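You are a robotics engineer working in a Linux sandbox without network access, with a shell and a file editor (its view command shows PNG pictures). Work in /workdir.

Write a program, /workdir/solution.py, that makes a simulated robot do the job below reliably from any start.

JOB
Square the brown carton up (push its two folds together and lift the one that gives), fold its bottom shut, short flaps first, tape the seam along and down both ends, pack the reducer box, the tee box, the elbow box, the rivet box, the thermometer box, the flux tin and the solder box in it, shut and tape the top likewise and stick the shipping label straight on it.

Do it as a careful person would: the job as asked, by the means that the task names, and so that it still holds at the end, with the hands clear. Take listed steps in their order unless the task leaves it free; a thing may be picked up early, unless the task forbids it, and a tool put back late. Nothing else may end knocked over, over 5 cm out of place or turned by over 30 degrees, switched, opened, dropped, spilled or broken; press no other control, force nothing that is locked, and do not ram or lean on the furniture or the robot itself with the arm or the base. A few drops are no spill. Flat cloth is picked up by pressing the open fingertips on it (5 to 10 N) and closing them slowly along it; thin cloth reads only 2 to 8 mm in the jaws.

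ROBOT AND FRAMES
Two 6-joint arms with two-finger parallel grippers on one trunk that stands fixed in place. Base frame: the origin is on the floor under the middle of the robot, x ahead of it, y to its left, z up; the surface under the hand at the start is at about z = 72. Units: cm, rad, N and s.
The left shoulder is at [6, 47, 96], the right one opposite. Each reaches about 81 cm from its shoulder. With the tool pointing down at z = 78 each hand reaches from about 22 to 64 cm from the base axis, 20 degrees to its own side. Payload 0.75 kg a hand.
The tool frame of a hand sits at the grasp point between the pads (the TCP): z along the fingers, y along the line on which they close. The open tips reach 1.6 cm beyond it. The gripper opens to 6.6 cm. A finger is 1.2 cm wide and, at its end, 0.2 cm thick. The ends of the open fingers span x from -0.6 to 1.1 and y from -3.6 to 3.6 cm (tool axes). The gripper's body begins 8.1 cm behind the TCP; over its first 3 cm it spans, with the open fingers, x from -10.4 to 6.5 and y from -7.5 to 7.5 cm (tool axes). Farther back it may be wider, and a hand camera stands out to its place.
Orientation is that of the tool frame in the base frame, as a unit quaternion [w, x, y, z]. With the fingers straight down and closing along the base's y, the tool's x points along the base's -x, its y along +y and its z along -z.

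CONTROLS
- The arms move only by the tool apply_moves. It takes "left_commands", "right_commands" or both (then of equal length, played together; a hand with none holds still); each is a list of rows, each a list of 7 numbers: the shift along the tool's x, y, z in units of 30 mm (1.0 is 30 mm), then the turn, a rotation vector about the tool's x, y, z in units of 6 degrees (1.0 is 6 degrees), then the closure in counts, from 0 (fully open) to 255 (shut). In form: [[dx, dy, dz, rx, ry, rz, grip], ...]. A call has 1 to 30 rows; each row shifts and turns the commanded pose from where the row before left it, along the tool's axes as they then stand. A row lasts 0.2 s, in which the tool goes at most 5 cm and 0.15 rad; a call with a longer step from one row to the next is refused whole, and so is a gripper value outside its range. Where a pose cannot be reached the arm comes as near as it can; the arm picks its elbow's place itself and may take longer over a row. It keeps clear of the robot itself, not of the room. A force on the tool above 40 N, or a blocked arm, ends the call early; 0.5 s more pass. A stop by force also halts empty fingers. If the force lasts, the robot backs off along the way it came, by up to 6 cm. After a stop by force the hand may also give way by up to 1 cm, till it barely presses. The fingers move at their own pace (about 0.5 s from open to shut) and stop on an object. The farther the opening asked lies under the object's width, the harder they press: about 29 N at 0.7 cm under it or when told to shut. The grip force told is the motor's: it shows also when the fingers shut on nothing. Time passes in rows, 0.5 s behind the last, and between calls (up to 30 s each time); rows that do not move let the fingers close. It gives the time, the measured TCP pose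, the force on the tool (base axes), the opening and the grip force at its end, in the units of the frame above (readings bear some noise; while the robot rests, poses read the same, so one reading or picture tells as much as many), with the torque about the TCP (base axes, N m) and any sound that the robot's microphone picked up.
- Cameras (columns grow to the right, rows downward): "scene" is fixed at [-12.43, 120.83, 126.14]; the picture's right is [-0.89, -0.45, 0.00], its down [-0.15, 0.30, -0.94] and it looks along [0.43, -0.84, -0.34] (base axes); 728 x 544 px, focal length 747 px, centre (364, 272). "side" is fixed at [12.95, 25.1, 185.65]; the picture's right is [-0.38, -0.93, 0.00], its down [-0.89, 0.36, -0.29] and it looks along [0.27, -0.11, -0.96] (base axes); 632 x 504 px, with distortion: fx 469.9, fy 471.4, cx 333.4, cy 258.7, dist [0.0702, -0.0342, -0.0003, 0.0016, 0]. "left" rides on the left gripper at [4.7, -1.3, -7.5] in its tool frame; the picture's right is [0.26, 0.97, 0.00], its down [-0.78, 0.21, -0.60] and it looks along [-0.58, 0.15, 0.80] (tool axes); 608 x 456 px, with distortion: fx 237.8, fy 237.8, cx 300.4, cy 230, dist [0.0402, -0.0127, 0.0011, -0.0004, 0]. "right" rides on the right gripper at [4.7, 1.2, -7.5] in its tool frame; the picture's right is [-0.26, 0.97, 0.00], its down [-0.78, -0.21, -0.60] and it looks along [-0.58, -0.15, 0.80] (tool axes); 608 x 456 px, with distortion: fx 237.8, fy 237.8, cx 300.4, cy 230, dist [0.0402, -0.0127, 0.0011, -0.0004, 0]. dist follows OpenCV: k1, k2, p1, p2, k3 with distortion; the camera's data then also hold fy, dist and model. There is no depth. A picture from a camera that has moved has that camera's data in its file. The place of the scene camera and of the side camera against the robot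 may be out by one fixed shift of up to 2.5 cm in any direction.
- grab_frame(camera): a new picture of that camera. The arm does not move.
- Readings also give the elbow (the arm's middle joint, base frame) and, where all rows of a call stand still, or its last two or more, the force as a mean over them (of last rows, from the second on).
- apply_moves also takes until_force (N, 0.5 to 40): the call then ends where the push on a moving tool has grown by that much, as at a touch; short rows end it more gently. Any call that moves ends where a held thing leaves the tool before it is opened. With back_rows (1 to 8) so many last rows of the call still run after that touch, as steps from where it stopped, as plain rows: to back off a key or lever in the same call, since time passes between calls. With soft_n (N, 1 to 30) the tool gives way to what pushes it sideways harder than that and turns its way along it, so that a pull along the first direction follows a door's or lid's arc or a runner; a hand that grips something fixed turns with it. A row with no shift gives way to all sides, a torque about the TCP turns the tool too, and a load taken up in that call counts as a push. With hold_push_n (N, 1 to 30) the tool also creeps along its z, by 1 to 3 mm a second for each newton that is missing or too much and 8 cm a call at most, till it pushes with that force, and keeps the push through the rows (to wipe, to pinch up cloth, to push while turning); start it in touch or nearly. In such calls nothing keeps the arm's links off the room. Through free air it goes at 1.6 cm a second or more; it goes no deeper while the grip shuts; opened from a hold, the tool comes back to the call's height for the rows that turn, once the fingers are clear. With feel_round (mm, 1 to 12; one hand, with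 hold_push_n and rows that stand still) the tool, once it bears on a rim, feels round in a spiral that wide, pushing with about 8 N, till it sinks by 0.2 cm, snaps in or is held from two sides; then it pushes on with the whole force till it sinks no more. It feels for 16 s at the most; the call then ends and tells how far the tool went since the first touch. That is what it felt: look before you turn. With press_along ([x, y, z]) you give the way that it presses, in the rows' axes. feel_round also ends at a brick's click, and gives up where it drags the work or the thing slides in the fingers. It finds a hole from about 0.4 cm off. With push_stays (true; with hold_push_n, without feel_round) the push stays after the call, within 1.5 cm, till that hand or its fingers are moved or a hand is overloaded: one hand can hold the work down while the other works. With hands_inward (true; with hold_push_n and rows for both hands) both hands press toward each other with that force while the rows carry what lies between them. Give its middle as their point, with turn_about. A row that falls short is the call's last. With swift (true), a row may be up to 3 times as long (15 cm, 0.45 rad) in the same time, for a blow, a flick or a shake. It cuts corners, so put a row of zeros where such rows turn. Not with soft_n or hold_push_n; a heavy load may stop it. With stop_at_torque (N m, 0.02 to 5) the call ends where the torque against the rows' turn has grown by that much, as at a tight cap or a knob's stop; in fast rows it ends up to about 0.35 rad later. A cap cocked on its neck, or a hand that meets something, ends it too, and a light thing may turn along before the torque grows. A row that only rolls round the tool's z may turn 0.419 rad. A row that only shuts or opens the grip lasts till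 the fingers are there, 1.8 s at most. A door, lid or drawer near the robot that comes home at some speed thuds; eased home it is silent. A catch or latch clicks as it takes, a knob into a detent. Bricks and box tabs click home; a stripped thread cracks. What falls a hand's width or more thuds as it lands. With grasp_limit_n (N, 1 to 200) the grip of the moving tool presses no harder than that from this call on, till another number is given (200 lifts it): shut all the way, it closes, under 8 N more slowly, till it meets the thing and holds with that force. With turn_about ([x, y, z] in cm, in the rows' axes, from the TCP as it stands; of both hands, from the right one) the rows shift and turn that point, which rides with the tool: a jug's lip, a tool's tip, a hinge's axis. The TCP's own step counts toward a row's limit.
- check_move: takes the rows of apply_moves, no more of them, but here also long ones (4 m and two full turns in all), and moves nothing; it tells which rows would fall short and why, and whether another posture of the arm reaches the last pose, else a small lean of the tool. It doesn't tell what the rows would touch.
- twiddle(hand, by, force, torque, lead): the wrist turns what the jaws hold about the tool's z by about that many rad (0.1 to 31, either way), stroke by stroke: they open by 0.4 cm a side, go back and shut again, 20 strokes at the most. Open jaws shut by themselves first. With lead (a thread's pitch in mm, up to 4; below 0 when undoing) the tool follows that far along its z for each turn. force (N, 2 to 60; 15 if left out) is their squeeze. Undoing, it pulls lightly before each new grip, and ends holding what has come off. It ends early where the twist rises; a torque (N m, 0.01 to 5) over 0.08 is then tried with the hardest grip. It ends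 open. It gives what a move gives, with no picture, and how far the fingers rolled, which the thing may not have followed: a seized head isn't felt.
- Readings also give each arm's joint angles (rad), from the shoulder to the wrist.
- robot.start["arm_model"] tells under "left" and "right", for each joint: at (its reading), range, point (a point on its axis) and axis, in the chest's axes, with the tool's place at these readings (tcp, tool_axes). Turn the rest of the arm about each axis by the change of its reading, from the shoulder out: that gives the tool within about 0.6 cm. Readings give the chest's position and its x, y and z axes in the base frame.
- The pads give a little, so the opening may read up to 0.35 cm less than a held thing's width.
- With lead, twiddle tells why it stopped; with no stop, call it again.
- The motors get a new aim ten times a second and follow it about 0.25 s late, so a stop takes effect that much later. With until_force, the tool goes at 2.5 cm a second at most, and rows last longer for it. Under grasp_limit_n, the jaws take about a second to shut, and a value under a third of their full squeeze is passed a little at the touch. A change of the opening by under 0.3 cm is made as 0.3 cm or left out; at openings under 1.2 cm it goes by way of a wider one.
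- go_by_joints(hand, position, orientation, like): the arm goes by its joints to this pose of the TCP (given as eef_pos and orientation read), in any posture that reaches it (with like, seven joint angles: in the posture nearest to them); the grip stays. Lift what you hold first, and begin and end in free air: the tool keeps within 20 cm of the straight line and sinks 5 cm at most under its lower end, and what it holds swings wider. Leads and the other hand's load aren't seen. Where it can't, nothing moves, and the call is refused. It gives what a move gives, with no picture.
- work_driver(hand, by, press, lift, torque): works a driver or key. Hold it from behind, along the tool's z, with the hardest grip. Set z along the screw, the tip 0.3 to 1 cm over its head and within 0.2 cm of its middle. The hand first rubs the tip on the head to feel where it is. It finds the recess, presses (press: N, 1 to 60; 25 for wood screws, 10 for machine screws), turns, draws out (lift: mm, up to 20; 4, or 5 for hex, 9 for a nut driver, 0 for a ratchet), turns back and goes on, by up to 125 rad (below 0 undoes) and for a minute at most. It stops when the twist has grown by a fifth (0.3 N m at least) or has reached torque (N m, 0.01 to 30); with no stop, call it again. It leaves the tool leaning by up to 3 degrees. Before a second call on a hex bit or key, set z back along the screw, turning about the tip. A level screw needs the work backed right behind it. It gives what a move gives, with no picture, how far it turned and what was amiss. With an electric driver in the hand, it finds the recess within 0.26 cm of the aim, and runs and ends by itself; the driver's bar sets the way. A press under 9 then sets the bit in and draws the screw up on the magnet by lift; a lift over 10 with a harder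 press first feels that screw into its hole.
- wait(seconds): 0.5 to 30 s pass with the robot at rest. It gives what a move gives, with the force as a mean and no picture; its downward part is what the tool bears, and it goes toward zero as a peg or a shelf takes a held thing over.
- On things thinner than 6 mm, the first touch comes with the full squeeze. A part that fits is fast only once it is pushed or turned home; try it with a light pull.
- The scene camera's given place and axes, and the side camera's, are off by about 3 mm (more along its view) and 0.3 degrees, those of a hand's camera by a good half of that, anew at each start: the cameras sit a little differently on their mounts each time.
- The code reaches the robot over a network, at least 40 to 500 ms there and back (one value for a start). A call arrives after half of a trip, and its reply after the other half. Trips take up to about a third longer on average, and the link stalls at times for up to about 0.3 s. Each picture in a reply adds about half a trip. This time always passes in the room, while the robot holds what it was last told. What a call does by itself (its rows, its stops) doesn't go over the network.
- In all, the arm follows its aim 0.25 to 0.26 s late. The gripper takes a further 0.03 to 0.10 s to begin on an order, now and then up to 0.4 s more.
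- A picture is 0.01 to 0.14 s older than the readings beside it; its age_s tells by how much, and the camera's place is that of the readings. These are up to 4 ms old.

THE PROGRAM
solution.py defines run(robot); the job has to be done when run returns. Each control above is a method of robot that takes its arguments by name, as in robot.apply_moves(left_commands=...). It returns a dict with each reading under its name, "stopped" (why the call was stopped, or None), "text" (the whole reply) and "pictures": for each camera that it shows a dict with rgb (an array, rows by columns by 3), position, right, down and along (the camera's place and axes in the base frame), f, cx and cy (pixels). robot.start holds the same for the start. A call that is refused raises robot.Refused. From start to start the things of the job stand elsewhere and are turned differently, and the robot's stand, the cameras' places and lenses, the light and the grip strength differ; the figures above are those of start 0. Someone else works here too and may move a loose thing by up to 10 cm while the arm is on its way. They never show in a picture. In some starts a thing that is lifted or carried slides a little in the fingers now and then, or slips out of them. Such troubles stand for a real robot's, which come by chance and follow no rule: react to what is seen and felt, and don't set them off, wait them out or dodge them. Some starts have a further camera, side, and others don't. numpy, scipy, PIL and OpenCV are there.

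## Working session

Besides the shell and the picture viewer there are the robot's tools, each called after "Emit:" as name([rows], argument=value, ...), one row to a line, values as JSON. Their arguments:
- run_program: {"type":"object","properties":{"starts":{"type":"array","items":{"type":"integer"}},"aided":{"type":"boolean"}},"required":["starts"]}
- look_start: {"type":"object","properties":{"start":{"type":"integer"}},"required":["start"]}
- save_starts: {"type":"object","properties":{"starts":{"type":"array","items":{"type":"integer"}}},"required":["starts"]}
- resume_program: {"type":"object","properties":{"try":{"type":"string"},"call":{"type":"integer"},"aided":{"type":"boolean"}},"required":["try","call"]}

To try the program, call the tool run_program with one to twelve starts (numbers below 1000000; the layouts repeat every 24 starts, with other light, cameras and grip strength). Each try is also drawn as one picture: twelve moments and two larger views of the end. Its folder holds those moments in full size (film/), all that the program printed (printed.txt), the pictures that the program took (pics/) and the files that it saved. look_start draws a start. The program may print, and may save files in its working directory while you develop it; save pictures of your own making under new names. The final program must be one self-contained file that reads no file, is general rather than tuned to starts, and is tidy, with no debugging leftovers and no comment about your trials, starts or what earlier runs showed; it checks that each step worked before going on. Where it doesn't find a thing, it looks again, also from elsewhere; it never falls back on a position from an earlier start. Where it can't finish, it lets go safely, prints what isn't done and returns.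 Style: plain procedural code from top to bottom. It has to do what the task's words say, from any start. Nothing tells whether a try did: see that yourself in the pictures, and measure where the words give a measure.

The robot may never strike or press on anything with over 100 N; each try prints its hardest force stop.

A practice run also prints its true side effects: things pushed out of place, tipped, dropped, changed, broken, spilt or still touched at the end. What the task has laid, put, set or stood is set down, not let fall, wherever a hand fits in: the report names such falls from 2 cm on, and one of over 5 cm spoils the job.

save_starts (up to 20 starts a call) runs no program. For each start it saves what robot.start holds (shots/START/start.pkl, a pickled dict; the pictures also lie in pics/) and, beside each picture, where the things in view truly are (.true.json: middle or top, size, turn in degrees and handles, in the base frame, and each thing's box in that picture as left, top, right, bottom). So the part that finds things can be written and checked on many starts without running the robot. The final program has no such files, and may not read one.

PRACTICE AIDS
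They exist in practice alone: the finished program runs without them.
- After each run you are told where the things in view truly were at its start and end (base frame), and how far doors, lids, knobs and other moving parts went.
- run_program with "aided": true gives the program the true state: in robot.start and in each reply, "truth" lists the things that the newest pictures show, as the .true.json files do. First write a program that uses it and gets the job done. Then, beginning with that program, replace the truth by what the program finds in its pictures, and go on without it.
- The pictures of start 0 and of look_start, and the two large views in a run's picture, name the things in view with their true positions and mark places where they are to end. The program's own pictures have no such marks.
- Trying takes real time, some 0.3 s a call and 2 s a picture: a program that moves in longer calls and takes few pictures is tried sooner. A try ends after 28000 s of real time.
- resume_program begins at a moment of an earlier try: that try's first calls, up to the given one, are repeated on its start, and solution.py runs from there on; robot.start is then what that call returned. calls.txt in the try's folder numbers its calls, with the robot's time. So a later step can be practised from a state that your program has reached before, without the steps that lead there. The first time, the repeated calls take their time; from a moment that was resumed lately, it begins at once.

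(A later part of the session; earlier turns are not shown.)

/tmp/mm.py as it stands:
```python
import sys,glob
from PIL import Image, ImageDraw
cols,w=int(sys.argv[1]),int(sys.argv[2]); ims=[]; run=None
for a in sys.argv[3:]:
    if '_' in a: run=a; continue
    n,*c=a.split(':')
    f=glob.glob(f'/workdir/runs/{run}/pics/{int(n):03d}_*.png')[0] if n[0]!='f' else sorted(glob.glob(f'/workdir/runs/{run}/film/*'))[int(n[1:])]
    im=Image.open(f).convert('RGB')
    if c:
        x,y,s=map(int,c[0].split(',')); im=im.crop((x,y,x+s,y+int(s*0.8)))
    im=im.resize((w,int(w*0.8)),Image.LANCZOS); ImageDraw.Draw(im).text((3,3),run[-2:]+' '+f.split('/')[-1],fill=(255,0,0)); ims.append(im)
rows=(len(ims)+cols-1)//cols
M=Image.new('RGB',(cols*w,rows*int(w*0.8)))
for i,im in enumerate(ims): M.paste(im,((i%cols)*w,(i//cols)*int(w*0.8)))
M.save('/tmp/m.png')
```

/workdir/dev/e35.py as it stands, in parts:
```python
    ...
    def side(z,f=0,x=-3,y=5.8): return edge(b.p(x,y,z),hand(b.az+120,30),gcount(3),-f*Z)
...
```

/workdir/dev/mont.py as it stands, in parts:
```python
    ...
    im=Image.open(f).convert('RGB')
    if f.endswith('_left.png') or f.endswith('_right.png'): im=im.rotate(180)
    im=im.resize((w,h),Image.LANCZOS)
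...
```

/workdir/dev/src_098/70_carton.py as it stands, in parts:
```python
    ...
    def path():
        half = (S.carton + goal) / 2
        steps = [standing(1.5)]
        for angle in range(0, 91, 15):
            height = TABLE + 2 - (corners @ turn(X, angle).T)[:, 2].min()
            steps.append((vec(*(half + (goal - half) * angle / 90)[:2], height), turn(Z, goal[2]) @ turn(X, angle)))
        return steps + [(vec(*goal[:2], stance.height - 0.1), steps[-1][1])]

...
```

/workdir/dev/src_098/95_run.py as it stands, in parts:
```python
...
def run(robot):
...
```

View /tmp/m.png

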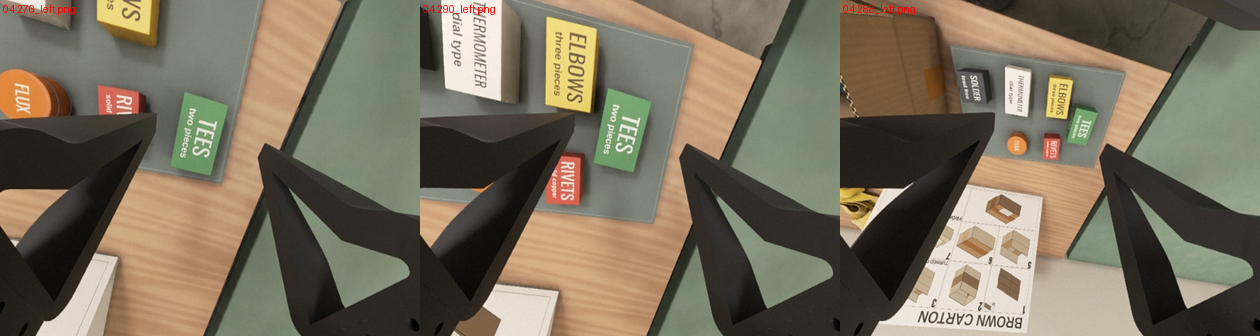

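Emit:
run_program(starts=[52,78,82,63])

```text
start 52: the program ran to its end; ended at 894 s after 449 calls; force stops 0; side effects: none; picture: runs/099_start52/film.png
truly, at the start (base frame, cm): brown carton middle [46.3, 18.2, 72.2], turned -100.0 degrees; reducer box middle [65.4, 49.1, 75.2], turned -103.0 degrees; brown carton inside top [41.9, 19.0, 80.8], turned -100.0 degrees; tee box middle [62.7, 39.0, 74.8], turned -108.0 degrees; elbow box middle [57.9, 51.1, 74.6], turned -104.0 degrees; rivet box middle [55.2, 41.1, 74.5], turned -101.0 degrees; thermometer box middle [50.4, 53.2, 74.7], turned -107.0 degrees; flux tin middle [47.6, 43.1, 74.6], turned -105.0 degrees; solder box middle [42.9, 55.2, 75.0], turned -102.0 degrees; shipping label middle [64.9, -33.1, 80.7], turned -91.0 degrees; brown carton back bottom flap middle [34.0, 3.2, 73.2], turned to 0.0 degrees (shut 90.0, open 0.0); brown carton right bottom flap middle [33.8, -0.4, 72.5], turned to -0.0 degrees (shut 90.0, open 0.0); brown carton back wall middle [43.3, 1.5, 73.2], turned to 178.0 degrees (shut 90.0, open 0.0); brown carton front bottom flap middle [37.0, 19.9, 72.2], turned to 0.0 degrees (shut 90.0, open 0.0); brown carton left bottom flap middle [38.0, 23.3, 72.9], turned to 0.0 degrees (shut 90.0, open 0.0); brown carton back top flap middle [52.5, -0.1, 73.2], turned to 0.0 degrees (shut 90.0, open 0.0)
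truly, at the end (base frame, cm): brown carton middle [44.4, 11.4, 77.2], turned -33.0 degrees; shipping label middle [37.9, -0.7, 82.5], turned 57.0 degrees; order board middle [52.8, 47.1, 72.6], turned -105.0 degrees; brown carton left top flap middle [33.2, 8.4, 81.9], turned to 89.9 degrees (shut 90.0, open 0.0); brown carton left wall middle [29.6, 10.6, 77.2], turned to 89.2 degrees (shut 90.0, open 0.0); brown carton front top flap middle [42.1, 7.8, 82.3], turned to 90.1 degrees (shut 90.0, open 0.0); tape board middle [58.1, -26.0, 72.6], turned -91.0 degrees
truly, parts that move: brown carton back bottom flap turns from 90 (shut) to 0 (open) degrees: 0 at the start, -0.4 to 90.3 on the way, 90 at the end; brown carton right bottom flap turns from 90 (shut) to 0 (open) degrees: -0 at the start, -0 to 110 on the way, 89.7 at the end; brown carton back wall turns from 90 (shut) to 0 (open) degrees: 178 at the start, 89.2 to 178 on the way, 90.8 at the end; brown carton front bottom flap turns from 90 (shut) to 0 (open) degrees: 0 at the start, -1.4 to 90.3 on the way, 90 at the end; brown carton left bottom flap turns from 90 (shut) to 0 (open) degrees: 0 at the start, 0 to 105.9 on the way, 89.7 at the end; brown carton back top flap turns from 90 (shut) to 0 (open) degrees: 0 at the start, -22.9 to 90.3 on the way, 90 at the end; brown carton left wall turns from 90 (shut) to 0 (open) degrees: 2 at the start, 2 to 90.8 on the way, 89.2 at the end; brown carton left top flap turns from 90 (shut) to 0 (open) degrees: 0 at the start, -0.1 to 103 on the way, 89.9 at the end
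The label lies 0 degrees off the carton's edges.
The carton is packed, taped and labelled.

start 78: the program ran to its end; ended at 215 s after 103 calls; force stops 0; side effects: none; picture: runs/099_start78/film.png
truly, at the start (base frame, cm): brown carton middle [36.8, 12.4, 72.2], turned -85.0 degrees; reducer box middle [50.2, 42.9, 75.2], turned -149.0 degrees; brown carton inside top [32.3, 12.0, 80.8], turned -85.0 degrees; tee box middle [41.1, 37.9, 74.8], turned -154.0 degrees; elbow box middle [46.5, 49.7, 74.6], turned -150.0 degrees; rivet box middle [37.4, 44.7, 74.5], turned -147.0 degrees; thermometer box middle [42.7, 56.5, 74.7], turned -153.0 degrees; flux tin middle [33.6, 51.5, 74.6], turned -151.0 degrees; solder box middle [39.0, 63.4, 75.0], turned -148.0 degrees; shipping label middle [54.6, -35.8, 80.7], turned -77.0 degrees; brown carton back bottom flap middle [28.9, -5.3, 73.2], turned to 0.0 degrees (shut 90.0, open 0.0); brown carton front bottom flap middle [27.4, 11.6, 72.2], turned to 0.0 degrees (shut 90.0, open 0.0); brown carton left bottom flap middle [27.5, 15.1, 72.9], turned to 0.0 degrees (shut 90.0, open 0.0); brown carton back wall middle [38.3, -4.5, 73.2], turned to 178.0 degrees (shut 90.0, open 0.0); brown carton left wall middle [36.5, 15.9, 72.9], turned to 2.0 degrees (shut 90.0, open 0.0); brown carton back top flap middle [47.6, -3.6, 73.2], turned to 0.0 degrees (shut 90.0, open 0.0)
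truly, at the end (base frame, cm): brown carton middle [39.8, 15.1, 72.2], turned -89.0 degrees; reducer box middle [50.2, 42.9, 75.2], turned -149.0 degrees; brown carton inside top [35.3, 15.0, 80.8], turned -89.0 degrees; tee box middle [41.1, 37.9, 74.8], turned -154.0 degrees; elbow box middle [46.5, 49.7, 74.6], turned -150.0 degrees; rivet box middle [37.4, 44.7, 74.5], turned -147.0 degrees; thermometer box middle [42.7, 56.5, 74.7], turned -153.0 degrees; flux tin middle [33.6, 51.5, 74.6], turned -151.0 degrees; solder box middle [39.0, 63.4, 75.0], turned -148.0 degrees; shipping label middle [54.6, -35.8, 80.7], turned -77.0 degrees; order board middle [40.0, 50.6, 72.6], turned -151.0 degrees; tape board middle [46.2, -30.5, 72.6], turned -77.0 degrees; red tape gun middle [44.1, -22.0, 76.1], turned 13.0 degrees; brown carton left bottom flap middle [30.7, 18.4, 72.9], turned to 0.0 degrees (shut 90.0, open 0.0); label feeder middle [57.2, -35.2, 76.9], turned -77.0 degrees; brown carton left wall middle [39.7, 18.6, 72.9], turned to 2.0 degrees (shut 90.0, open 0.0)
truly, parts that move: brown carton back bottom flap turns from 90 (shut) to 0 (open) degrees: 0 at the start, 0 to 0 on the way, 0 at the end; brown carton front bottom flap turns from 90 (shut) to 0 (open) degrees: 0 at the start, 0 to 0.1 on the way, 0.1 at the end; brown carton left bottom flap turns from 90 (shut) to 0 (open) degrees: 0 at the start, 0 to 0 on the way, 0 at the end; brown carton back wall turns from 90 (shut) to 0 (open) degrees: 178 at the start, 178 to 178 on the way, 178 at the end; brown carton left wall turns from 90 (shut) to 0 (open) degrees: 2 at the start, 2 to 2 on the way, 2 at the end; brown carton back top flap turns from 90 (shut) to 0 (open) degrees: 0 at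 the start, 0 to 0 on the way, 0 at the end; brown carton left top flap turns from 90 (shut) to 0 (open) degrees: 0 at the start, 0 to 0 on the way, 0 at the end; brown carton front top flap turns from 90 (shut) to 0 (open) degrees: 0 at the start, 0 to 0.1 on the way, 0.1 at the end
Trying to look over the table: the tape gun or the label is not to be seen
Trying to square the carton up: the carton is not to be seen
Trying to square the carton up: the carton is not to be seen
Trying to square the carton up: the carton is not to be seen
Trying to square the carton up: the carton is not to be seen
Trying to square the carton up: the carton is not to be seen
Not done: square the carton up; stand it on its top; fold the short bottom flaps and the far one; fold the near bottom flap; tape the bottom seam; turn the carton over; spread the top flaps; pack the reducer box; pack the tee box; pack the elbow box; pack the rivet box; pack the thermometer box; pack the flux tin; pack the solder box; fold the short top flaps and the far one; fold the near top flap; tape the top seam; stick the label on

start 82: the program ran to its end; ended at 1002 s after 466 calls; force stops 0; side effects: none; picture: runs/099_start82/film.png
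truly, at the start (base frame, cm): brown carton middle [43.3, 18.3, 72.2], turned -86.0 degrees; reducer box middle [34.5, 58.2, 75.2], turned 38.0 degrees; brown carton inside top [38.8, 17.9, 80.8], turned -86.0 degrees; tee box middle [43.0, 64.3, 74.8], turned 33.0 degrees; elbow box middle [39.1, 51.9, 74.6], turned 37.0 degrees; rivet box middle [47.5, 57.9, 74.5], turned 40.0 degrees; thermometer box middle [43.6, 45.5, 74.7], turned 34.0 degrees; flux tin middle [52.1, 51.6, 74.6], turned 36.0 degrees; solder box middle [48.2, 39.2, 75.0], turned 39.0 degrees; shipping label middle [54.3, -33.7, 80.7], turned -94.0 degrees; brown carton back bottom flap middle [35.2, 0.6, 73.2], turned to 0.0 degrees (shut 90.0, open 0.0); brown carton front bottom flap middle [33.9, 17.6, 72.2], turned to 0.0 degrees (shut 90.0, open 0.0); brown carton left bottom flap middle [34.0, 21.1, 72.9], turned to 0.0 degrees (shut 90.0, open 0.0); brown carton back wall middle [44.6, 1.3, 73.2], turned to 178.0 degrees (shut 90.0, open 0.0); order board middle [45.6, 51.7, 72.6], turned 36.0 degrees; brown carton left wall middle [43.0, 21.8, 72.9], turned to 2.0 degrees (shut 90.0, open 0.0)
truly, at the end (base frame, cm): brown carton middle [44.6, 11.4, 77.2], turned -35.0 degrees; shipping label middle [37.8, 0.2, 82.5], turned 56.0 degrees; order board middle [45.6, 51.7, 72.6], turned 36.0 degrees; tape board middle [47.8, -26.2, 72.6], turned -94.0 degrees; label feeder middle [56.8, -33.9, 76.9], turned -94.0 degrees; brown carton left top flap middle [33.3, 8.7, 81.9], turned to 89.9 degrees (shut 90.0, open 0.0); brown carton left wall middle [29.7, 11.1, 77.2], turned to 88.9 degrees (shut 90.0, open 0.0); brown carton front top flap middle [42.1, 7.9, 82.3], turned to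 90.1 degrees (shut 90.0, open 0.0); red tape gun middle [48.9, -18.9, 76.1], turned 6.0 degrees
truly, parts that move: brown carton back bottom flap turns from 90 (shut) to 0 (open) degrees: 0 at the start, -3.2 to 90.3 on the way, 90 at the end; brown carton front bottom flap turns from 90 (shut) to 0 (open) degrees: 0 at the start, -1.4 to 90.3 on the way, 90 at the end; brown carton left bottom flap turns from 90 (shut) to 0 (open) degrees: 0 at the start, 0 to 108.7 on the way, 89.7 at the end; brown carton back wall turns from 90 (shut) to 0 (open) degrees: 178 at the start, 90.9 to 178 on the way, 91.1 at the end; brown carton left wall turns from 90 (shut) to 0 (open) degrees: 2 at the start, 2 to 89.2 on the way, 88.9 at the end; brown carton left top flap turns from 90 (shut) to 0 (open) degrees: 0 at the start, -0.4 to 103.6 on the way, 89.9 at the end; brown carton front top flap turns from 90 (shut) to 0 (open) degrees: 0 at the start, -30.2 to 90.3 on the way, 90.1 at the end; brown carton right bottom flap turns from 90 (shut) to 0 (open) degrees: -0 at the start, -0 to 107.7 on the way, 89.7 at the end
Trying to pack the elbow box: the fingers have missed the elbow box
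The label lies 0 degrees off the carton's edges.
The carton is packed, taped and labelled.

start 63: the program ran to its end; ended at 843 s after 444 calls; force stops 0; side effects: none; picture: runs/099_start63/film.png
truly, at the start (base frame, cm): brown carton middle [45.1, 7.8, 72.2], turned -88.0 degrees; reducer box middle [39.8, 29.0, 75.2], turned 103.0 degrees; brown carton inside top [40.6, 7.7, 80.8], turned -88.0 degrees; tee box middle [37.7, 39.2, 74.8], turned 98.0 degrees; elbow box middle [47.4, 30.5, 74.6], turned 102.0 degrees; rivet box middle [45.4, 40.7, 74.5], turned 105.0 degrees; thermometer box middle [55.1, 32.1, 74.7], turned 99.0 degrees; flux tin middle [53.0, 42.3, 74.6], turned 101.0 degrees; solder box middle [62.7, 33.6, 75.0], turned 104.0 degrees; shipping label middle [54.9, -43.6, 80.7], turned -94.0 degrees; brown carton back bottom flap middle [36.2, -9.4, 73.2], turned to 0.0 degrees (shut 90.0, open 0.0); brown carton back wall middle [45.6, -9.2, 73.2], turned to 178.0 degrees (shut 90.0, open 0.0); brown carton front bottom flap middle [35.7, 7.5, 72.2], turned to 0.0 degrees (shut 90.0, open 0.0); brown carton left bottom flap middle [36.0, 11.1, 72.9], turned to 0.0 degrees (shut 90.0, open 0.0); brown carton left wall middle [45.0, 11.3, 72.9], turned to 2.0 degrees (shut 90.0, open 0.0); brown carton back top flap middle [54.9, -8.9, 73.2], turned to 0.0 degrees (shut 90.0, open 0.0)
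truly, at the end (base frame, cm): brown carton middle [45.1, 9.1, 77.2], turned -34.0 degrees; shipping label middle [37.9, -2.0, 82.5], turned 56.0 degrees; tape board middle [48.4, -36.1, 72.6], turned -95.0 degrees; order board middle [50.2, 36.7, 72.6], turned 101.0 degrees; red tape gun middle [49.5, -26.8, 76.1], turned -6.0 degrees; label feeder middle [57.5, -43.8, 76.9], turned -95.0 degrees; brown carton left top flap middle [33.9, 6.3, 81.9], turned to 90.0 degrees (shut 90.0, open 0.0); brown carton left wall middle [30.3, 8.7, 77.2], turned to 88.9 degrees (shut 90.0, open 0.0); brown carton front top flap middle [42.7, 5.5, 82.3], turned to 90.1 degrees (shut 90.0, open 0.0); brown carton back wall middle [35.6, -5.4, 77.2], turned to 91.1 degrees (shut 90.0, open 0.0)
truly, parts that move: brown carton back bottom flap turns from 90 (shut) to 0 (open) degrees: 0 at the start, -4 to 90.3 on the way, 90 at the end; brown carton back wall turns from 90 (shut) to 0 (open) degrees: 178 at the start, 90.9 to 178 on the way, 91.1 at the end; brown carton front bottom flap turns from 90 (shut) to 0 (open) degrees: 0 at the start, -1.4 to 90.3 on the way, 90 at the end; brown carton left bottom flap turns from 90 (shut) to 0 (open) degrees: 0 at the start, 0 to 105.8 on the way, 89.7 at the end; brown carton left wall turns from 90 (shut) to 0 (open) degrees: 2 at the start, 2 to 89.3 on the way, 88.9 at the end; brown carton back top flap turns from 90 (shut) to 0 (open) degrees: 0 at the start, -22.5 to 90.3 on the way, 90.2 at the end; brown carton right bottom flap turns from 90 (shut) to 0 (open) degrees: -0 at the start, -0 to 104.3 on the way, 89.7 at the end; brown carton right wall turns from 90 (shut) to 0 (open) degrees: 2 at the start, 2 to 89.3 on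 the way, 88.9 at the end
The label lies 0 degrees off the carton's edges.
The carton is packed, taped and labelled.
```

```bash
cd /workdir; ls runs/099_start78/pics | grep png | sed 's/_side.png/s/;s/_left.png/L/;s/_right.png/R/;s/_scene.png/c/' | tr '\n' ' '; echo; sed -n '58,121p' dev/src/60_table.py; sed -n '/^def see_flat_carton/,$p' dev/src/60_table.py | head -60
```

```text
000L 000R 000c 000s 002L 003R 004s 007L 008R 010L 011R 014L 015R 017L 018R 021L 022R 023s 033L 034R 035s 038L 039R 041L 042R 045L 046R 048L 049R 052L 053R 054s 064s 073s 082s 091s 095s 103s 107s 115s 119s 
def park(hand):
    """Takes a hand up and aside, out of the way and out of the overview."""
    travel(hand, Aim(vec(30, -42 * MIRROR[hand], 103), leaning(20 * MIRROR[hand], 10)), may_park=False)


def overview():
    return [look(S.overview)]


def survey():
    """Looks at the table from several places, which calibrates arms and cameras, and finds the things."""
    hand_views, views = [], []
    for place, target, swing in LOOKOUTS:
        goals = {hand: postures(hand, *lookout(hand, place, target, swing)[:2])[0] for hand in HANDS}
        play({hand: [Row(q, OPEN, np.zeros(6)) for q in joint_rows(hand, S.arm[hand].q, goals[hand])] for hand in HANDS})
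        hand_views += [look(hand) for hand in HANDS]
        views = views or overview()
    views += overview()
    S.things = calibrate(views[1:], hand_views)
    views[0].R, views[0].t = views[1].R, views[1].t
    flat = placed(CORNERS * vec(22, 15, 1) + BOARD * Z, S.things["carton"])
    S.background = fine_slopes(views[1]) * (1 - silhouette(views[1], flat))
    for hand in HANDS:
        S.arm[hand].q = true_joints(hand)
    board = S.things["tape board"]
    gun = find_gun(views, board, 22)
    label = find_label(views, vec(*board[:2], board[2] + 90), 20, LABEL_LIES)
    check(gun is not None and label is not None, "the tape gun or the label is not to be seen")
    S.things.update({"tape gun": gun, "label feeder": label})
    for name in ITEMS:
        pose, certainty = find_item(name, S.sizes[name], views + hand_views[-4::2], S.things["order board"], 19)
        if certainty > 0.62:
            S.things[name], S.back = pose, max(S.back, pose[0] + 5)
    compare_things()  #D


def see_flat_carton():
    view = look(S.overview)
    view.dark |= robot_in(view)
    pose, = find_flat_things([view], 1)
    for window in (8, 5, 4):
        misfit = match_outlines(view, [pose], window)
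        pose = least_squares(lambda x: misfit(None, [x]), pose, pose, vec(3, 3, 5), window / 4)
    S.things["carton"] = pose
    compare_things()  #D


def see_tube():
    """Finds the lying carton however far it has sprung back, and tells whether it stands square."""
    flat = S.things.pop("carton", None)
    pose = S.carton if flat is None else vec(*placed((-5, 0, 0), flat)[:2], flat[2] + 180)
    views = overview()
    fits = {fold: fit_carton(views, LYING._replace(fold=fold), pose, [55 * (fold > 80), 0, 0, 0], 15 if S.failures else 9)
            for fold in (2, 18, 32, 88)}
    fold = max(fits, key=lambda fold: fits[fold][2])
    note("   TUBE", fold, fits[fold][0], [round(fit[2], 2) for fit in fits.values()], true_carton(), truth_line())  #D
    S.carton, S.flaps, _ = fits[fold]
    S.stance = LYING if fold > 80 else None
    if not S.stance:
        S.things["carton"] = vec(*placed((-8.5, 0, 0), S.carton)[:2], S.carton[2] - 180)
        S.sizes["carton"] = *FLAT_THINGS["carton"], 17 * sin(fold - 2)
    return fold > 80


def see_flat_carton():
    view = look(S.overview)
    view.dark |= robot_in(view)
    pose, = find_flat_things([view], 1)
    for window in (8, 5, 4):
        misfit = match_outlines(view, [pose], window)
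        pose = least_squares(lambda x: misfit(None, [x]), pose, pose, vec(3, 3, 5), window / 4)
    S.things["carton"] = pose
    compare_things()  #D


def see_tube():
    """Finds the lying carton however far it has sprung back, and tells whether it stands square."""
    flat = S.things.pop("carton", None)
    pose = S.carton if flat is None else vec(*placed((-5, 0, 0), flat)[:2], flat[2] + 180)
    views = overview()
    fits = {fold: fit_carton(views, LYING._replace(fold=fold), pose, [55 * (fold > 80), 0, 0, 0], 15 if S.failures else 9)
            for fold in (2, 18, 32, 88)}
    fold = max(fits, key=lambda fold: fits[fold][2])
    note("   TUBE", fold, fits[fold][0], [round(fit[2], 2) for fit in fits.values()], true_carton(), truth_line())  #D
    S.carton, S.flaps, _ = fits[fold]
    S.stance = LYING if fold > 80 else None
    if not S.stance:
        S.things["carton"] = vec(*placed((-8.5, 0, 0), S.carton)[:2], S.carton[2] - 180)
        S.sizes["carton"] = *FLAT_THINGS["carton"], 17 * sin(fold - 2)
    return fold > 80


def see_carton(*flaps):
    """Finds the carton anew; each flap is given by its angle or by the range in which it may be.

    The first look after a failure allows for any turn.
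    """
    flaps = flaps or S.flaps
    views = overview()
    pose, angles, share = fit_carton(views, S.stance, S.carton, flaps)
    if share < 0.55 or norm((pose - S.carton) * vec(1, 1, 0.3)) > 2.6:
        for turned, reach in ((0, 11), (-45, 15), (45, 15))[:3 if S.unsure else 1]:
            wide = fit_carton(views, S.stance, S.carton + turned * Z, flaps, reach)
            pose, angles, share = wide if wide[2] > share + 0.03 + 0.001 * abs(turned) else (pose, angles, share)
    compare_carton(pose, angles, share)  #D
    check(share > 0.25, "the carton is not where it should be")
    S.carton, S.flaps, S.unsure = pose, angles, False


def top_of(view, stance, pose):
    """How the carton looks from above: "open" and dark within, "taped" with a stripe along it, or "plain"."""
    height = stance.height + (HALF_WIDTH if stance.tilt else HALF_HEIGHT + FLAP * (stance == UPRIGHT))
    points = placed(grid(span(9, 0.5), span(5.5, 0.5) + FLAP / 2 * (stance == HALF_TURNED), [height]), pose)
    image = cv2.GaussianBlur(np.dstack([view.light, view.warmth]), (0, 0), 1.5)
    colours = sample(np.where(robot_in(view)[..., None], np.float32("nan"), image), project(view, points))
    colours = colours[np.isfinite(colours[:, 0])]
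    if len(colours) < 0.2 * len(points):
        return "hidden"
    dark, spread = S.wood[view.camera][0] - colours[:, 0].mean(), np.ptp(np.percentile(colours, (10, 90), 0), 0).sum()
    note("   top", tuple(stance)[:2], pose, "dark %.2f spread %.2f" % (dark, spread))  #D
    return "open" if dark > 0.15 else "taped" if spread > 0.13 else "plain"


def see_stance(choices):
```

```bash
cd /workdir; python3 - <<'E'
import glob,subprocess,os
F=[os.path.basename(f) for f in sorted(glob.glob('runs/099_start78/pics/*side.png'))]
n=[f[:3] for f in F]
R=[os.path.basename(f)[:3] for f in sorted(glob.glob('runs/099_start78/pics/*right.png'))]
subprocess.run(['python3','/tmp/mm.py','3','480','099_start78',n[1],n[2],n[4],n[5],n[-1],R[3]])
E
```

```text
(no output)
```

View /tmp/m.png

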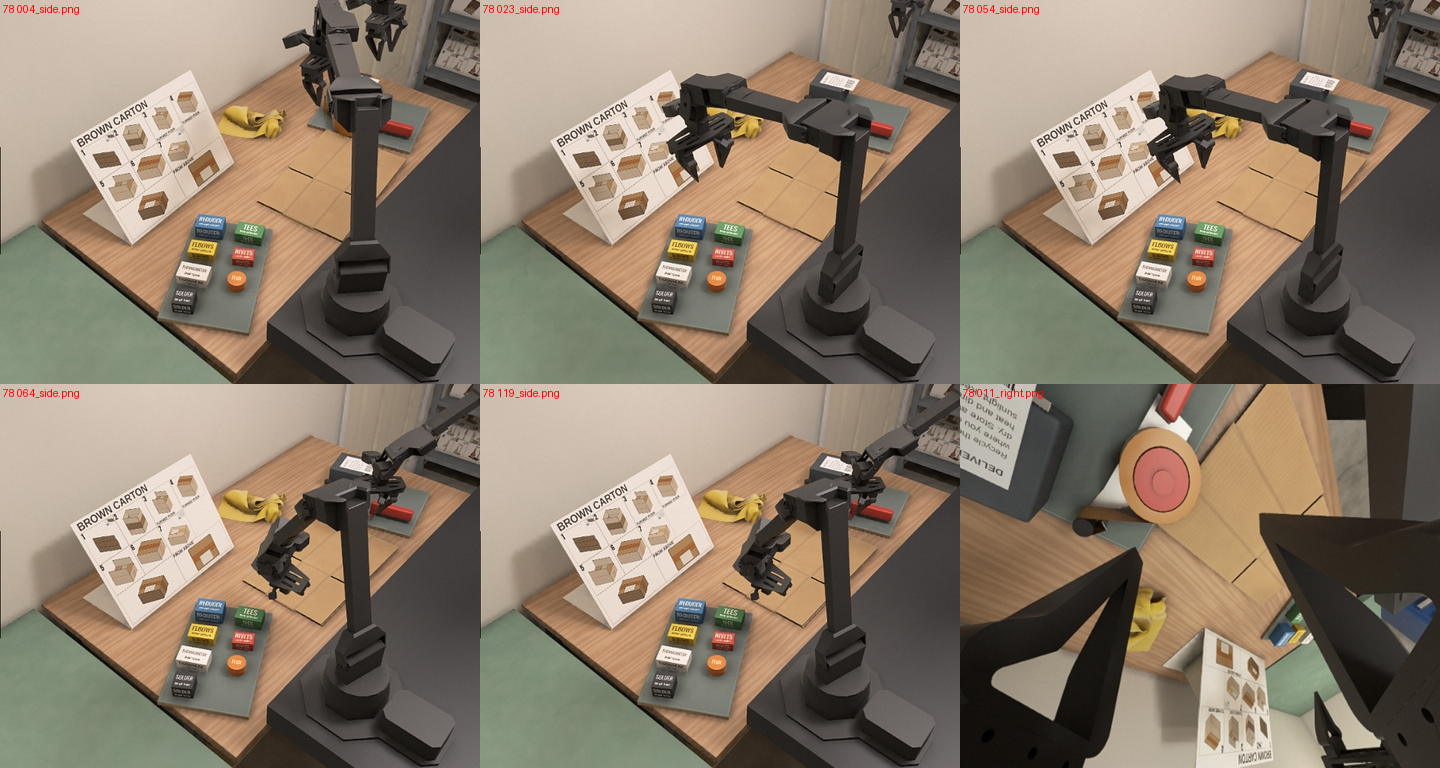

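```bash
cd /workdir; python3 - <<'E'
import glob,json,numpy as np,re
np.set_printoptions(precision=0,suppress=True)
seen={}
for f in glob.glob('shots/*/pics/*side.json')+glob.glob('runs/*/pics/000_side.json'):
    s=int(re.findall(r'(?:shots/|start)(\d+)',f)[0])
    if s in seen: continue
    a=json.load(open(f)); 
    try: b=json.load(open(f.replace('side','scene')))
    except Exception: continue
    seen[s]=(np.array(a['position']),a['along'][2],np.array(b['position']),b['along'][2],a['f'])
print(len(seen))
for s in sorted(seen,key=lambda s:-seen[s][1])[:14]+[None]+sorted(seen,key=lambda s:seen[s][3])[:4]:
    if s is None: print(); continue
    v=seen[s]; print(s,'side',v[0],round(v[1],2),'f',round(v[4]),'scene',v[2],round(v[3],2))
E
python3 /tmp/mm.py 2 640 099_start78 f0 f11 >/dev/null; python3 -c "
from PIL import Image
a=Image.open('/workdir/runs/099_start78/pics/000_scene.png');b=Image.open('/workdir/runs/099_start78/pics/000_side.png')
M=Image.new('RGB',(a.width+b.width,max(a.height,b.height)));M.paste(a,(0,0));M.paste(b,(a.width,0));M.save('/tmp/m.png')"; grep -n "S.overview\|overview()" dev/src/*.py | cut -c1-170
```

```text
100
6006 side [ -6.  90. 143.] -0.63 f 692 scene [ 70. 108. 108.] -0.26
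78 side [-19. 108. 173.] -0.68 f 694 scene [ 77. 106. 105.] -0.23
50 side [  5. -28. 216.] -0.88 f 694 scene [ 20. 109. 113.] -0.32
21 side [ -4.  -9. 185.] -0.9 f 454 scene [  0. 129. 116.] -0.25
45 side [ -2.  -9. 185.] -0.9 f 453 scene [ 24.  99. 113.] -0.37
23 side [ 12. -10. 184.] -0.9 f 506 scene [ 15. 106. 122.] -0.43
1001 side [-11. -15. 217.] -0.9 f 694 scene [ 13. 104. 119.] -0.39
47 side [  8.  -6. 184.] -0.9 f 500 scene [ 17. 110. 104.] -0.22
654321 side [ -9. -15. 213.] -0.9 f 680 scene [ 16. -92. 117.] -0.32
200002 side [ -1. -12. 217.] -0.9 f 669 scene [ 17. 108. 122.] -0.46
2002 side [  3.   6. 183.] -0.91 f 511 scene [  8. 138. 138.] -0.44
30 side [-10.  -9. 218.] -0.91 f 670 scene [ -1. 140. 127.] -0.34
2 side [ 19.  -5. 189.] -0.91 f 533 scene [ -4. 177. 133.] -0.28
25 side [-17.  15. 215.] -0.92 f 694 scene [ 26. 110. 113.] -0.37

20 side [  8.  26. 188.] -0.96 f 541 scene [ 76.  20. 222.] -0.96
42 side [ 56.   3. 186.] -0.98 f 529 scene [ -6.  -2. 214.] -0.93
17 side [ 17.   3. 191.] -0.98 f 567 scene [ 26. 101. 131.] -0.54
999983 side [ 17.  -2. 187.] -0.94 f 502 scene [ 29. 106. 127.] -0.54
dev/src/60_table.py:63:def overview():
dev/src/60_table.py:64:    return [look(S.overview)]
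dev/src/60_table.py:74:        views = views or overview()
dev/src/60_table.py:75:    views += overview()
dev/src/60_table.py:95:    view = look(S.overview)
dev/src/60_table.py:109:    views = overview()
dev/src/60_table.py:128:    views = overview()
dev/src/60_table.py:155:    view = look(S.overview)
dev/src/80_tape.py:110:        seen = find_gun(overview(), (S.things["tape board"] + S.carton) / 2, 40)
dev/src/80_tape.py:118:        seen = find_gun(overview() + [look("right")], pose, 14)
dev/src/90_label.py:28:    pose = find_label(overview(), S.carton, 12, height)
dev/src/90_label.py:37:        seen = find_label(overview(), pose, 14, LABEL_LIES)
dev/src/90_label.py:50:    check(find_label(overview(), pose, 2, LABEL_LIES) is None, "the label has stayed on its feeder")
dev/src/95_run.py:20:    S.overview = "side" if "side" in robot.start["pictures"] else "scene"
dev/src/95_run.py:21:    S.errors = {"left": np.zeros(12), "right": np.zeros(12), S.overview: np.zeros(6)}
```

View /tmp/m.png

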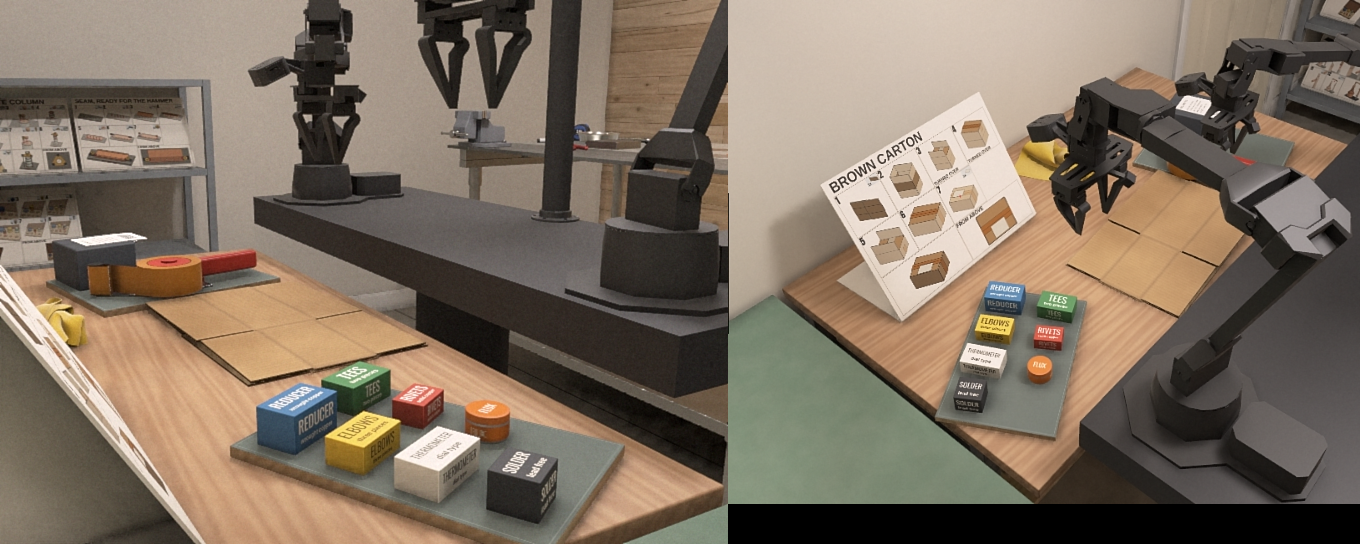

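```bash
cd /workdir/dev; sed -n '/^def table_colours/,$p' src/50_survey.py | grep -v "#D" | cut -c1-175 | head -150; grep -n "S.background" src/*.py | cut -c1-200; cat src/90_label.py | sed -n 10,52p | cut -c1-170
```

```text
def table_colours(views, things):
    """The colours in which these views show the bare table round the carton, and the rims of the boards."""
    gaps = [gap_to_block(((MAP - vec(x, y, 0)) @ turn(Z, yaw))[..., :2], -vec(*size) / 2, vec(*size) / 2)
            for (x, y, yaw), size in zip(things, FLAT_THINGS.values())]
    bare = MAP[(np.min(gaps, 0) > 2) & (gaps[0] < 8) & (MAP[..., 0] > 28)] + TABLE * Z
    boards = MAP[np.abs(np.min(gaps[1:], 0) + 1.2) < 0.5] + BOARD * Z
    medians = []
    for points in (bare, boards):
        colours = np.vstack([sample(np.dstack([view.light, view.warmth, greenness(view)]), project(view, points))
                             for view in views])
        medians.append(np.median(colours[np.isfinite(colours).all(1)], 0))
    return medians


def calibrate(overview, hand_views):
    """Finds the flat things, and from them how far the cameras and joints are off their readings."""
    things = find_flat_things(overview)
    for window in (8, 5):
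        things, _ = fit_table(overview, things, [match_outlines(view, things, window) for view in overview], (3, 1))
    for view in hand_views:
        aim_view(view, things)
    views = overview + hand_views
    misfits = [match_outlines(view, things, 4) for view in overview] + [fit_view(view, things) for view in hand_views]
    things, misfit = fit_table(views, things, misfits, (30, 10, 4, 2))
    for window in (6, 4):
        things, misfit = fit_table(views, things, [match_outlines(view, things, window) for view in views], (1.5, 0.8))
    check(misfit < 1, "the pictures do not agree with each other")
    for camera in {view.camera for view in views}:
        S.wood[camera], S.board[camera] = table_colours([view for view in views if view.camera == camera], things)
    return dict(zip(FLAT_THINGS, things))

src/55_things.py:63:        view.background = S.background
src/60_table.py:79:    S.background = fine_slopes(views[1]) * (1 - silhouette(views[1], flat))
src/95_run.py:22:    S.wood, S.board, S.things, S.stance, S.back, S.background = {}, {}, {}, None, 59.0, 0


def at_feeder(pose, back, up, opening=None):
    return tips_at(placed(LABEL_PINCH + vec(-back, 0, LABEL_LIES + 0.2 + up), pose), pinching_label(pose[2]), opening)


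def laying(forward, up, opening=None):
    return on_carton(tips_at(LABEL_PLACE + LABEL_PINCH + vec(forward, 0, up), pinching_label(0), opening))


def dabbing(place, up, force=0):
    return on_carton(tips_at(place + up * Z, leaning(180, 20), 4, -force * Z))


def label_on_carton():
    """Where the label lies on the carton, and how far it is askew; None if it isn't there."""
    see_carton()
    height = on_carton(Aim(LABEL_PLACE, np.eye(3))).p[2]
    pose = find_label(overview(), S.carton, 12, height)
    return None if pose is None else (in_carton(vec(*pose[:2], height)), pose[2] - S.carton[2])


def take_label():
    """Draws the label from its feeder and brings it over the carton."""
    pose = S.things["label feeder"]
    for _ in range(3):
        travel("right", at_feeder(pose, 5, 9, 2.5), at_feeder(pose, 0, 0), at_feeder(pose, 10, 14), laying(1.3, 10), laying(0, 1.3))
        seen = find_label(overview(), pose, 14, LABEL_LIES)
        check(seen is not None, "the label is not to be seen")
        astray, pose = norm(seen[:2] - pose[:2]), seen
        S.things["label feeder"] = pose
        if astray < 1.5:
            break
    move(step=2, free=True, right=at_feeder(pose, 5, 0))
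    settle("right")
    move(step=1, right=at_feeder(pose, 0, 0))
    set_fingers("right", 0)
    move(step=1.5, right=[at_feeder(pose, 3, 2), at_feeder(pose, 10, 6)])
    move(step=3, free=True, right=[at_feeder(pose, 10, 14), laying(1.3, 10)])
    see_carton()
    check(find_label(overview(), pose, 2, LABEL_LIES) is None, "the label has stayed on its feeder")
```

```bash
cd /workdir/dev; grep -n "^def " src/50_survey.py src/40_vision.py | cut -c1-120; sed -n '/^def find_flat_things/,/^def aim_view/p' src/50_survey.py | grep -v "#D" | cut -c1-175 | head -70; sed -n 52,79p src/55_things.py | cut -c1-170
```

```text
src/50_survey.py:11:def from_above(views, image_of, height):
src/50_survey.py:18:def find_rectangle(likeness, size, yaws, allowed=True, rim=1.5):
src/50_survey.py:34:def greenness(view):
src/50_survey.py:39:def find_flat_things(views, count=3):
src/50_survey.py:60:def flat_outline(name, pose, eye):
src/50_survey.py:84:def flat_edges(things, outlines):
src/50_survey.py:89:def aim_view(view, things):
src/50_survey.py:103:def match_outlines(view, things, window):
src/50_survey.py:121:def fit_view(view, things):
src/50_survey.py:133:def fit_table(views, things, misfits, scales):
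src/50_survey.py:165:def table_colours(views, things):
src/50_survey.py:179:def calibrate(overview, hand_views):
src/40_vision.py:4:def view_from(camera, picture, reply):
src/40_vision.py:24:def look(camera):
src/40_vision.py:28:def camera_pose(view, error, play=0):
src/40_vision.py:37:def project(view, points, pose=None):
src/40_vision.py:53:def sample(image, pixels):
src/40_vision.py:61:def across(view, points, tangents, pose=None):
src/40_vision.py:69:def line(a, b, spacing=1.0):
src/40_vision.py:76:def edges_at(edges, pose):
src/40_vision.py:80:def slopes(image):
src/40_vision.py:84:def fine_slopes(view):
src/40_vision.py:90:def card_in(view):
src/40_vision.py:95:def edge_image(view, blur, body):
src/40_vision.py:110:def block_faces(low, high):
src/40_vision.py:117:def rims(faces, spacing=1.0):
src/40_vision.py:122:def ring(middle, radius, spacing=0.7):
src/40_vision.py:127:def hidden(points, faces, eye, margin):
src/40_vision.py:140:def in_sight(edges, faces, eye):
src/40_vision.py:144:def sided_edges(edges, faces, eye):
src/40_vision.py:153:def search(views, parts_for, pose, reach, swing, step, body_in=card_in):
src/40_vision.py:194:def locate(views, edges_for, pose, reach=1.5, swing=6, body_in=card_in):
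src/40_vision.py:201:def silhouette(view, points):
src/40_vision.py:208:def robot_in(view):
def find_flat_things(views, count=3):
    """Rough poses of the flat carton, of the board left of it and of the board right of it; or of so many of these."""
    green = from_above(views, greenness, BOARD)
    warmth = from_above(views, lambda view: view.warmth, BOARD)
    middle = gap_to_block(MAP[..., :2], (30, -50), (70, 50)) < 0
    wood = np.nanpercentile(green[middle], 20)
    warm = np.nanpercentile(warmth[middle], 75)
    card = np.clip((green - wood) / 0.06, 0, 1) * (warmth > 0.55 * warm)
    board = np.clip((green - wood) / 0.08, 0, 1) * (warmth < 0.4 * warm) + 0.5 * (warmth < 0.4 * warm)
    things = []
    for name, likeness, yaws, left, right in (("carton", card, range(-150, -30, 3), 25, -25),
                                              ("order board", board / 1.5, range(0, 180, 3), 65, 20),
                                              ("tape board", board / 1.5, range(-130, -50, 3), -15, -60))[:count]:
        allowed = gap_to_block(MAP[..., :2], (25, right), (65, left)) < 0
        pose, score = find_rectangle(likeness, FLAT_THINGS[name], yaws, allowed)
        check(score > 0.2, f"the {name} is not to be seen")
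        things.append(pose)
    return np.array(things)


def flat_outline(name, pose, eye):
    """Edges, running anticlockwise, at which a flat thing meets the table as seen from the eye."""
    long, wide = vec(*FLAT_THINGS[name]) / 2
    if name == "carton":
        sides = []
        for a, b, out in ((-13, -5.5, -0.27), (-4.5, 4.5, 0), (5.5, 13, -0.27)):
            sides += [((long, a), (long, b), [(out, 0.6), (out, 1.3)]), ((-long, b), (-long, a), [(out, 0), (out, 0.7)])]
        for a, b, rims in ((-19.5, -12, [(0, 0), (0, 0.35), (-0.35, 0.85)]), (-12, -4, [(0, 0), (0, 0.35), (-0.35, 1.15)]),
                           (-3, 3, [(0, 0), (0, 1.35)]), (4, 19.5, [(-0.35, 0.3), (0, 1), (0, 1.35)])):
            sides += [((a, -wide), (b, -wide), rims), ((b, wide), (a, wide), rims)]
    else:
        corners = [(long, wide), (-long, wide), (-long, -wide), (long, -wide)]
        sides = [(a, b, [(0, 0), (0, BOARD - TABLE)]) for a, b in zip(corners, corners[1:] + corners[:1])]
    eye = (eye - vec(pose[0], pose[1], TABLE)) @ turn(Z, pose[2])
    edges = []
    for a, b, rims in sides:
        a, b = vec(*a, 0), vec(*b, 0)
        outward = unit(np.cross(b - a, Z))
        out, up = max(rims, key=lambda rim: (rim[0] - (eye - a) @ outward) / (eye[2] - rim[1]))
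        shift = out * outward + (TABLE + up) * Z
        edges.append(line(a + shift, b + shift, 0.8))
    return np.vstack(edges)


def flat_edges(things, outlines):
    parts = [edges_at(outline, pose) for outline, pose in zip(outlines, things)]
    return np.vstack([part[0] for part in parts]), np.vstack([part[1] for part in parts])


def aim_view(view, things):
        points = placed(line(o + v, o + u + v, 0.5)[:, :3], pose)
        return sum(np.percentile(np.nan_to_num(sample(view.grain, project(view, points))), 35) for view in views)
    return max(np.arange(least, most + 1, 2.0), key=zigzag)


def fit_carton(views, stance, pose, flaps, reach=3.0):
    """The carton's pose, its flaps' angles and the share of its edges seen.

    Each flap is given by its angle, or by the least and the greatest that it may have.
    """
    for view in views:
        view.background = S.background
    choices = [np.arange(f[0], f[1] + 1, 4.0) if np.ndim(f) else [f] for f in flaps]
    angles = [np.mean(f) for f in flaps]
    for reach, swing, step in ((reach, 3 * reach, 0.4 + reach / 30), (1, 3, 0.25), (0.3, 1.2, 0.1)):
        pose, chosen, share = search(views, lambda eye: carton_parts(stance, angles, choices, eye), pose, reach, swing, step)
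        angles = [choice[k] for choice, k in zip(choices, chosen[1:])]
        if step < 0.5:
            choices = [a + span(4, 2) if len(choice) > 1 else choice for a, choice in zip(angles, choices)]
    angles[2:] = [cut_edge_angle(views, stance, pose, side, *flaps[side]) if np.ndim(flaps[side]) else flaps[side] for side in (2, 3)]
    return pose, angles, share


# Colours as light, warmth and green, measured from those of the table or of the boards.
FROM_WOOD = [("blue", -0.1, -0.87, 0.1), ("green", -0.15, -0.42, 0.28), ("yellow", -0.03, 0.4, 0.23),
             ("red", -0.05, 0.15, -0.2), ("red", -0.45, 0.55, -0.45), ("white", 0.33, -0.38, 0.02),
             ("orange", -0.15, 0.5, 0.02), ("brown", 0, 0, 0.02), ("brown", -0.45, 0.05, 0.02)]
FROM_BOARD = [("black", -0.05, 0.02, -0.06), ("black", -0.35, 0.02, -0.06), ("black", -0.8, 0, -0.05),
```

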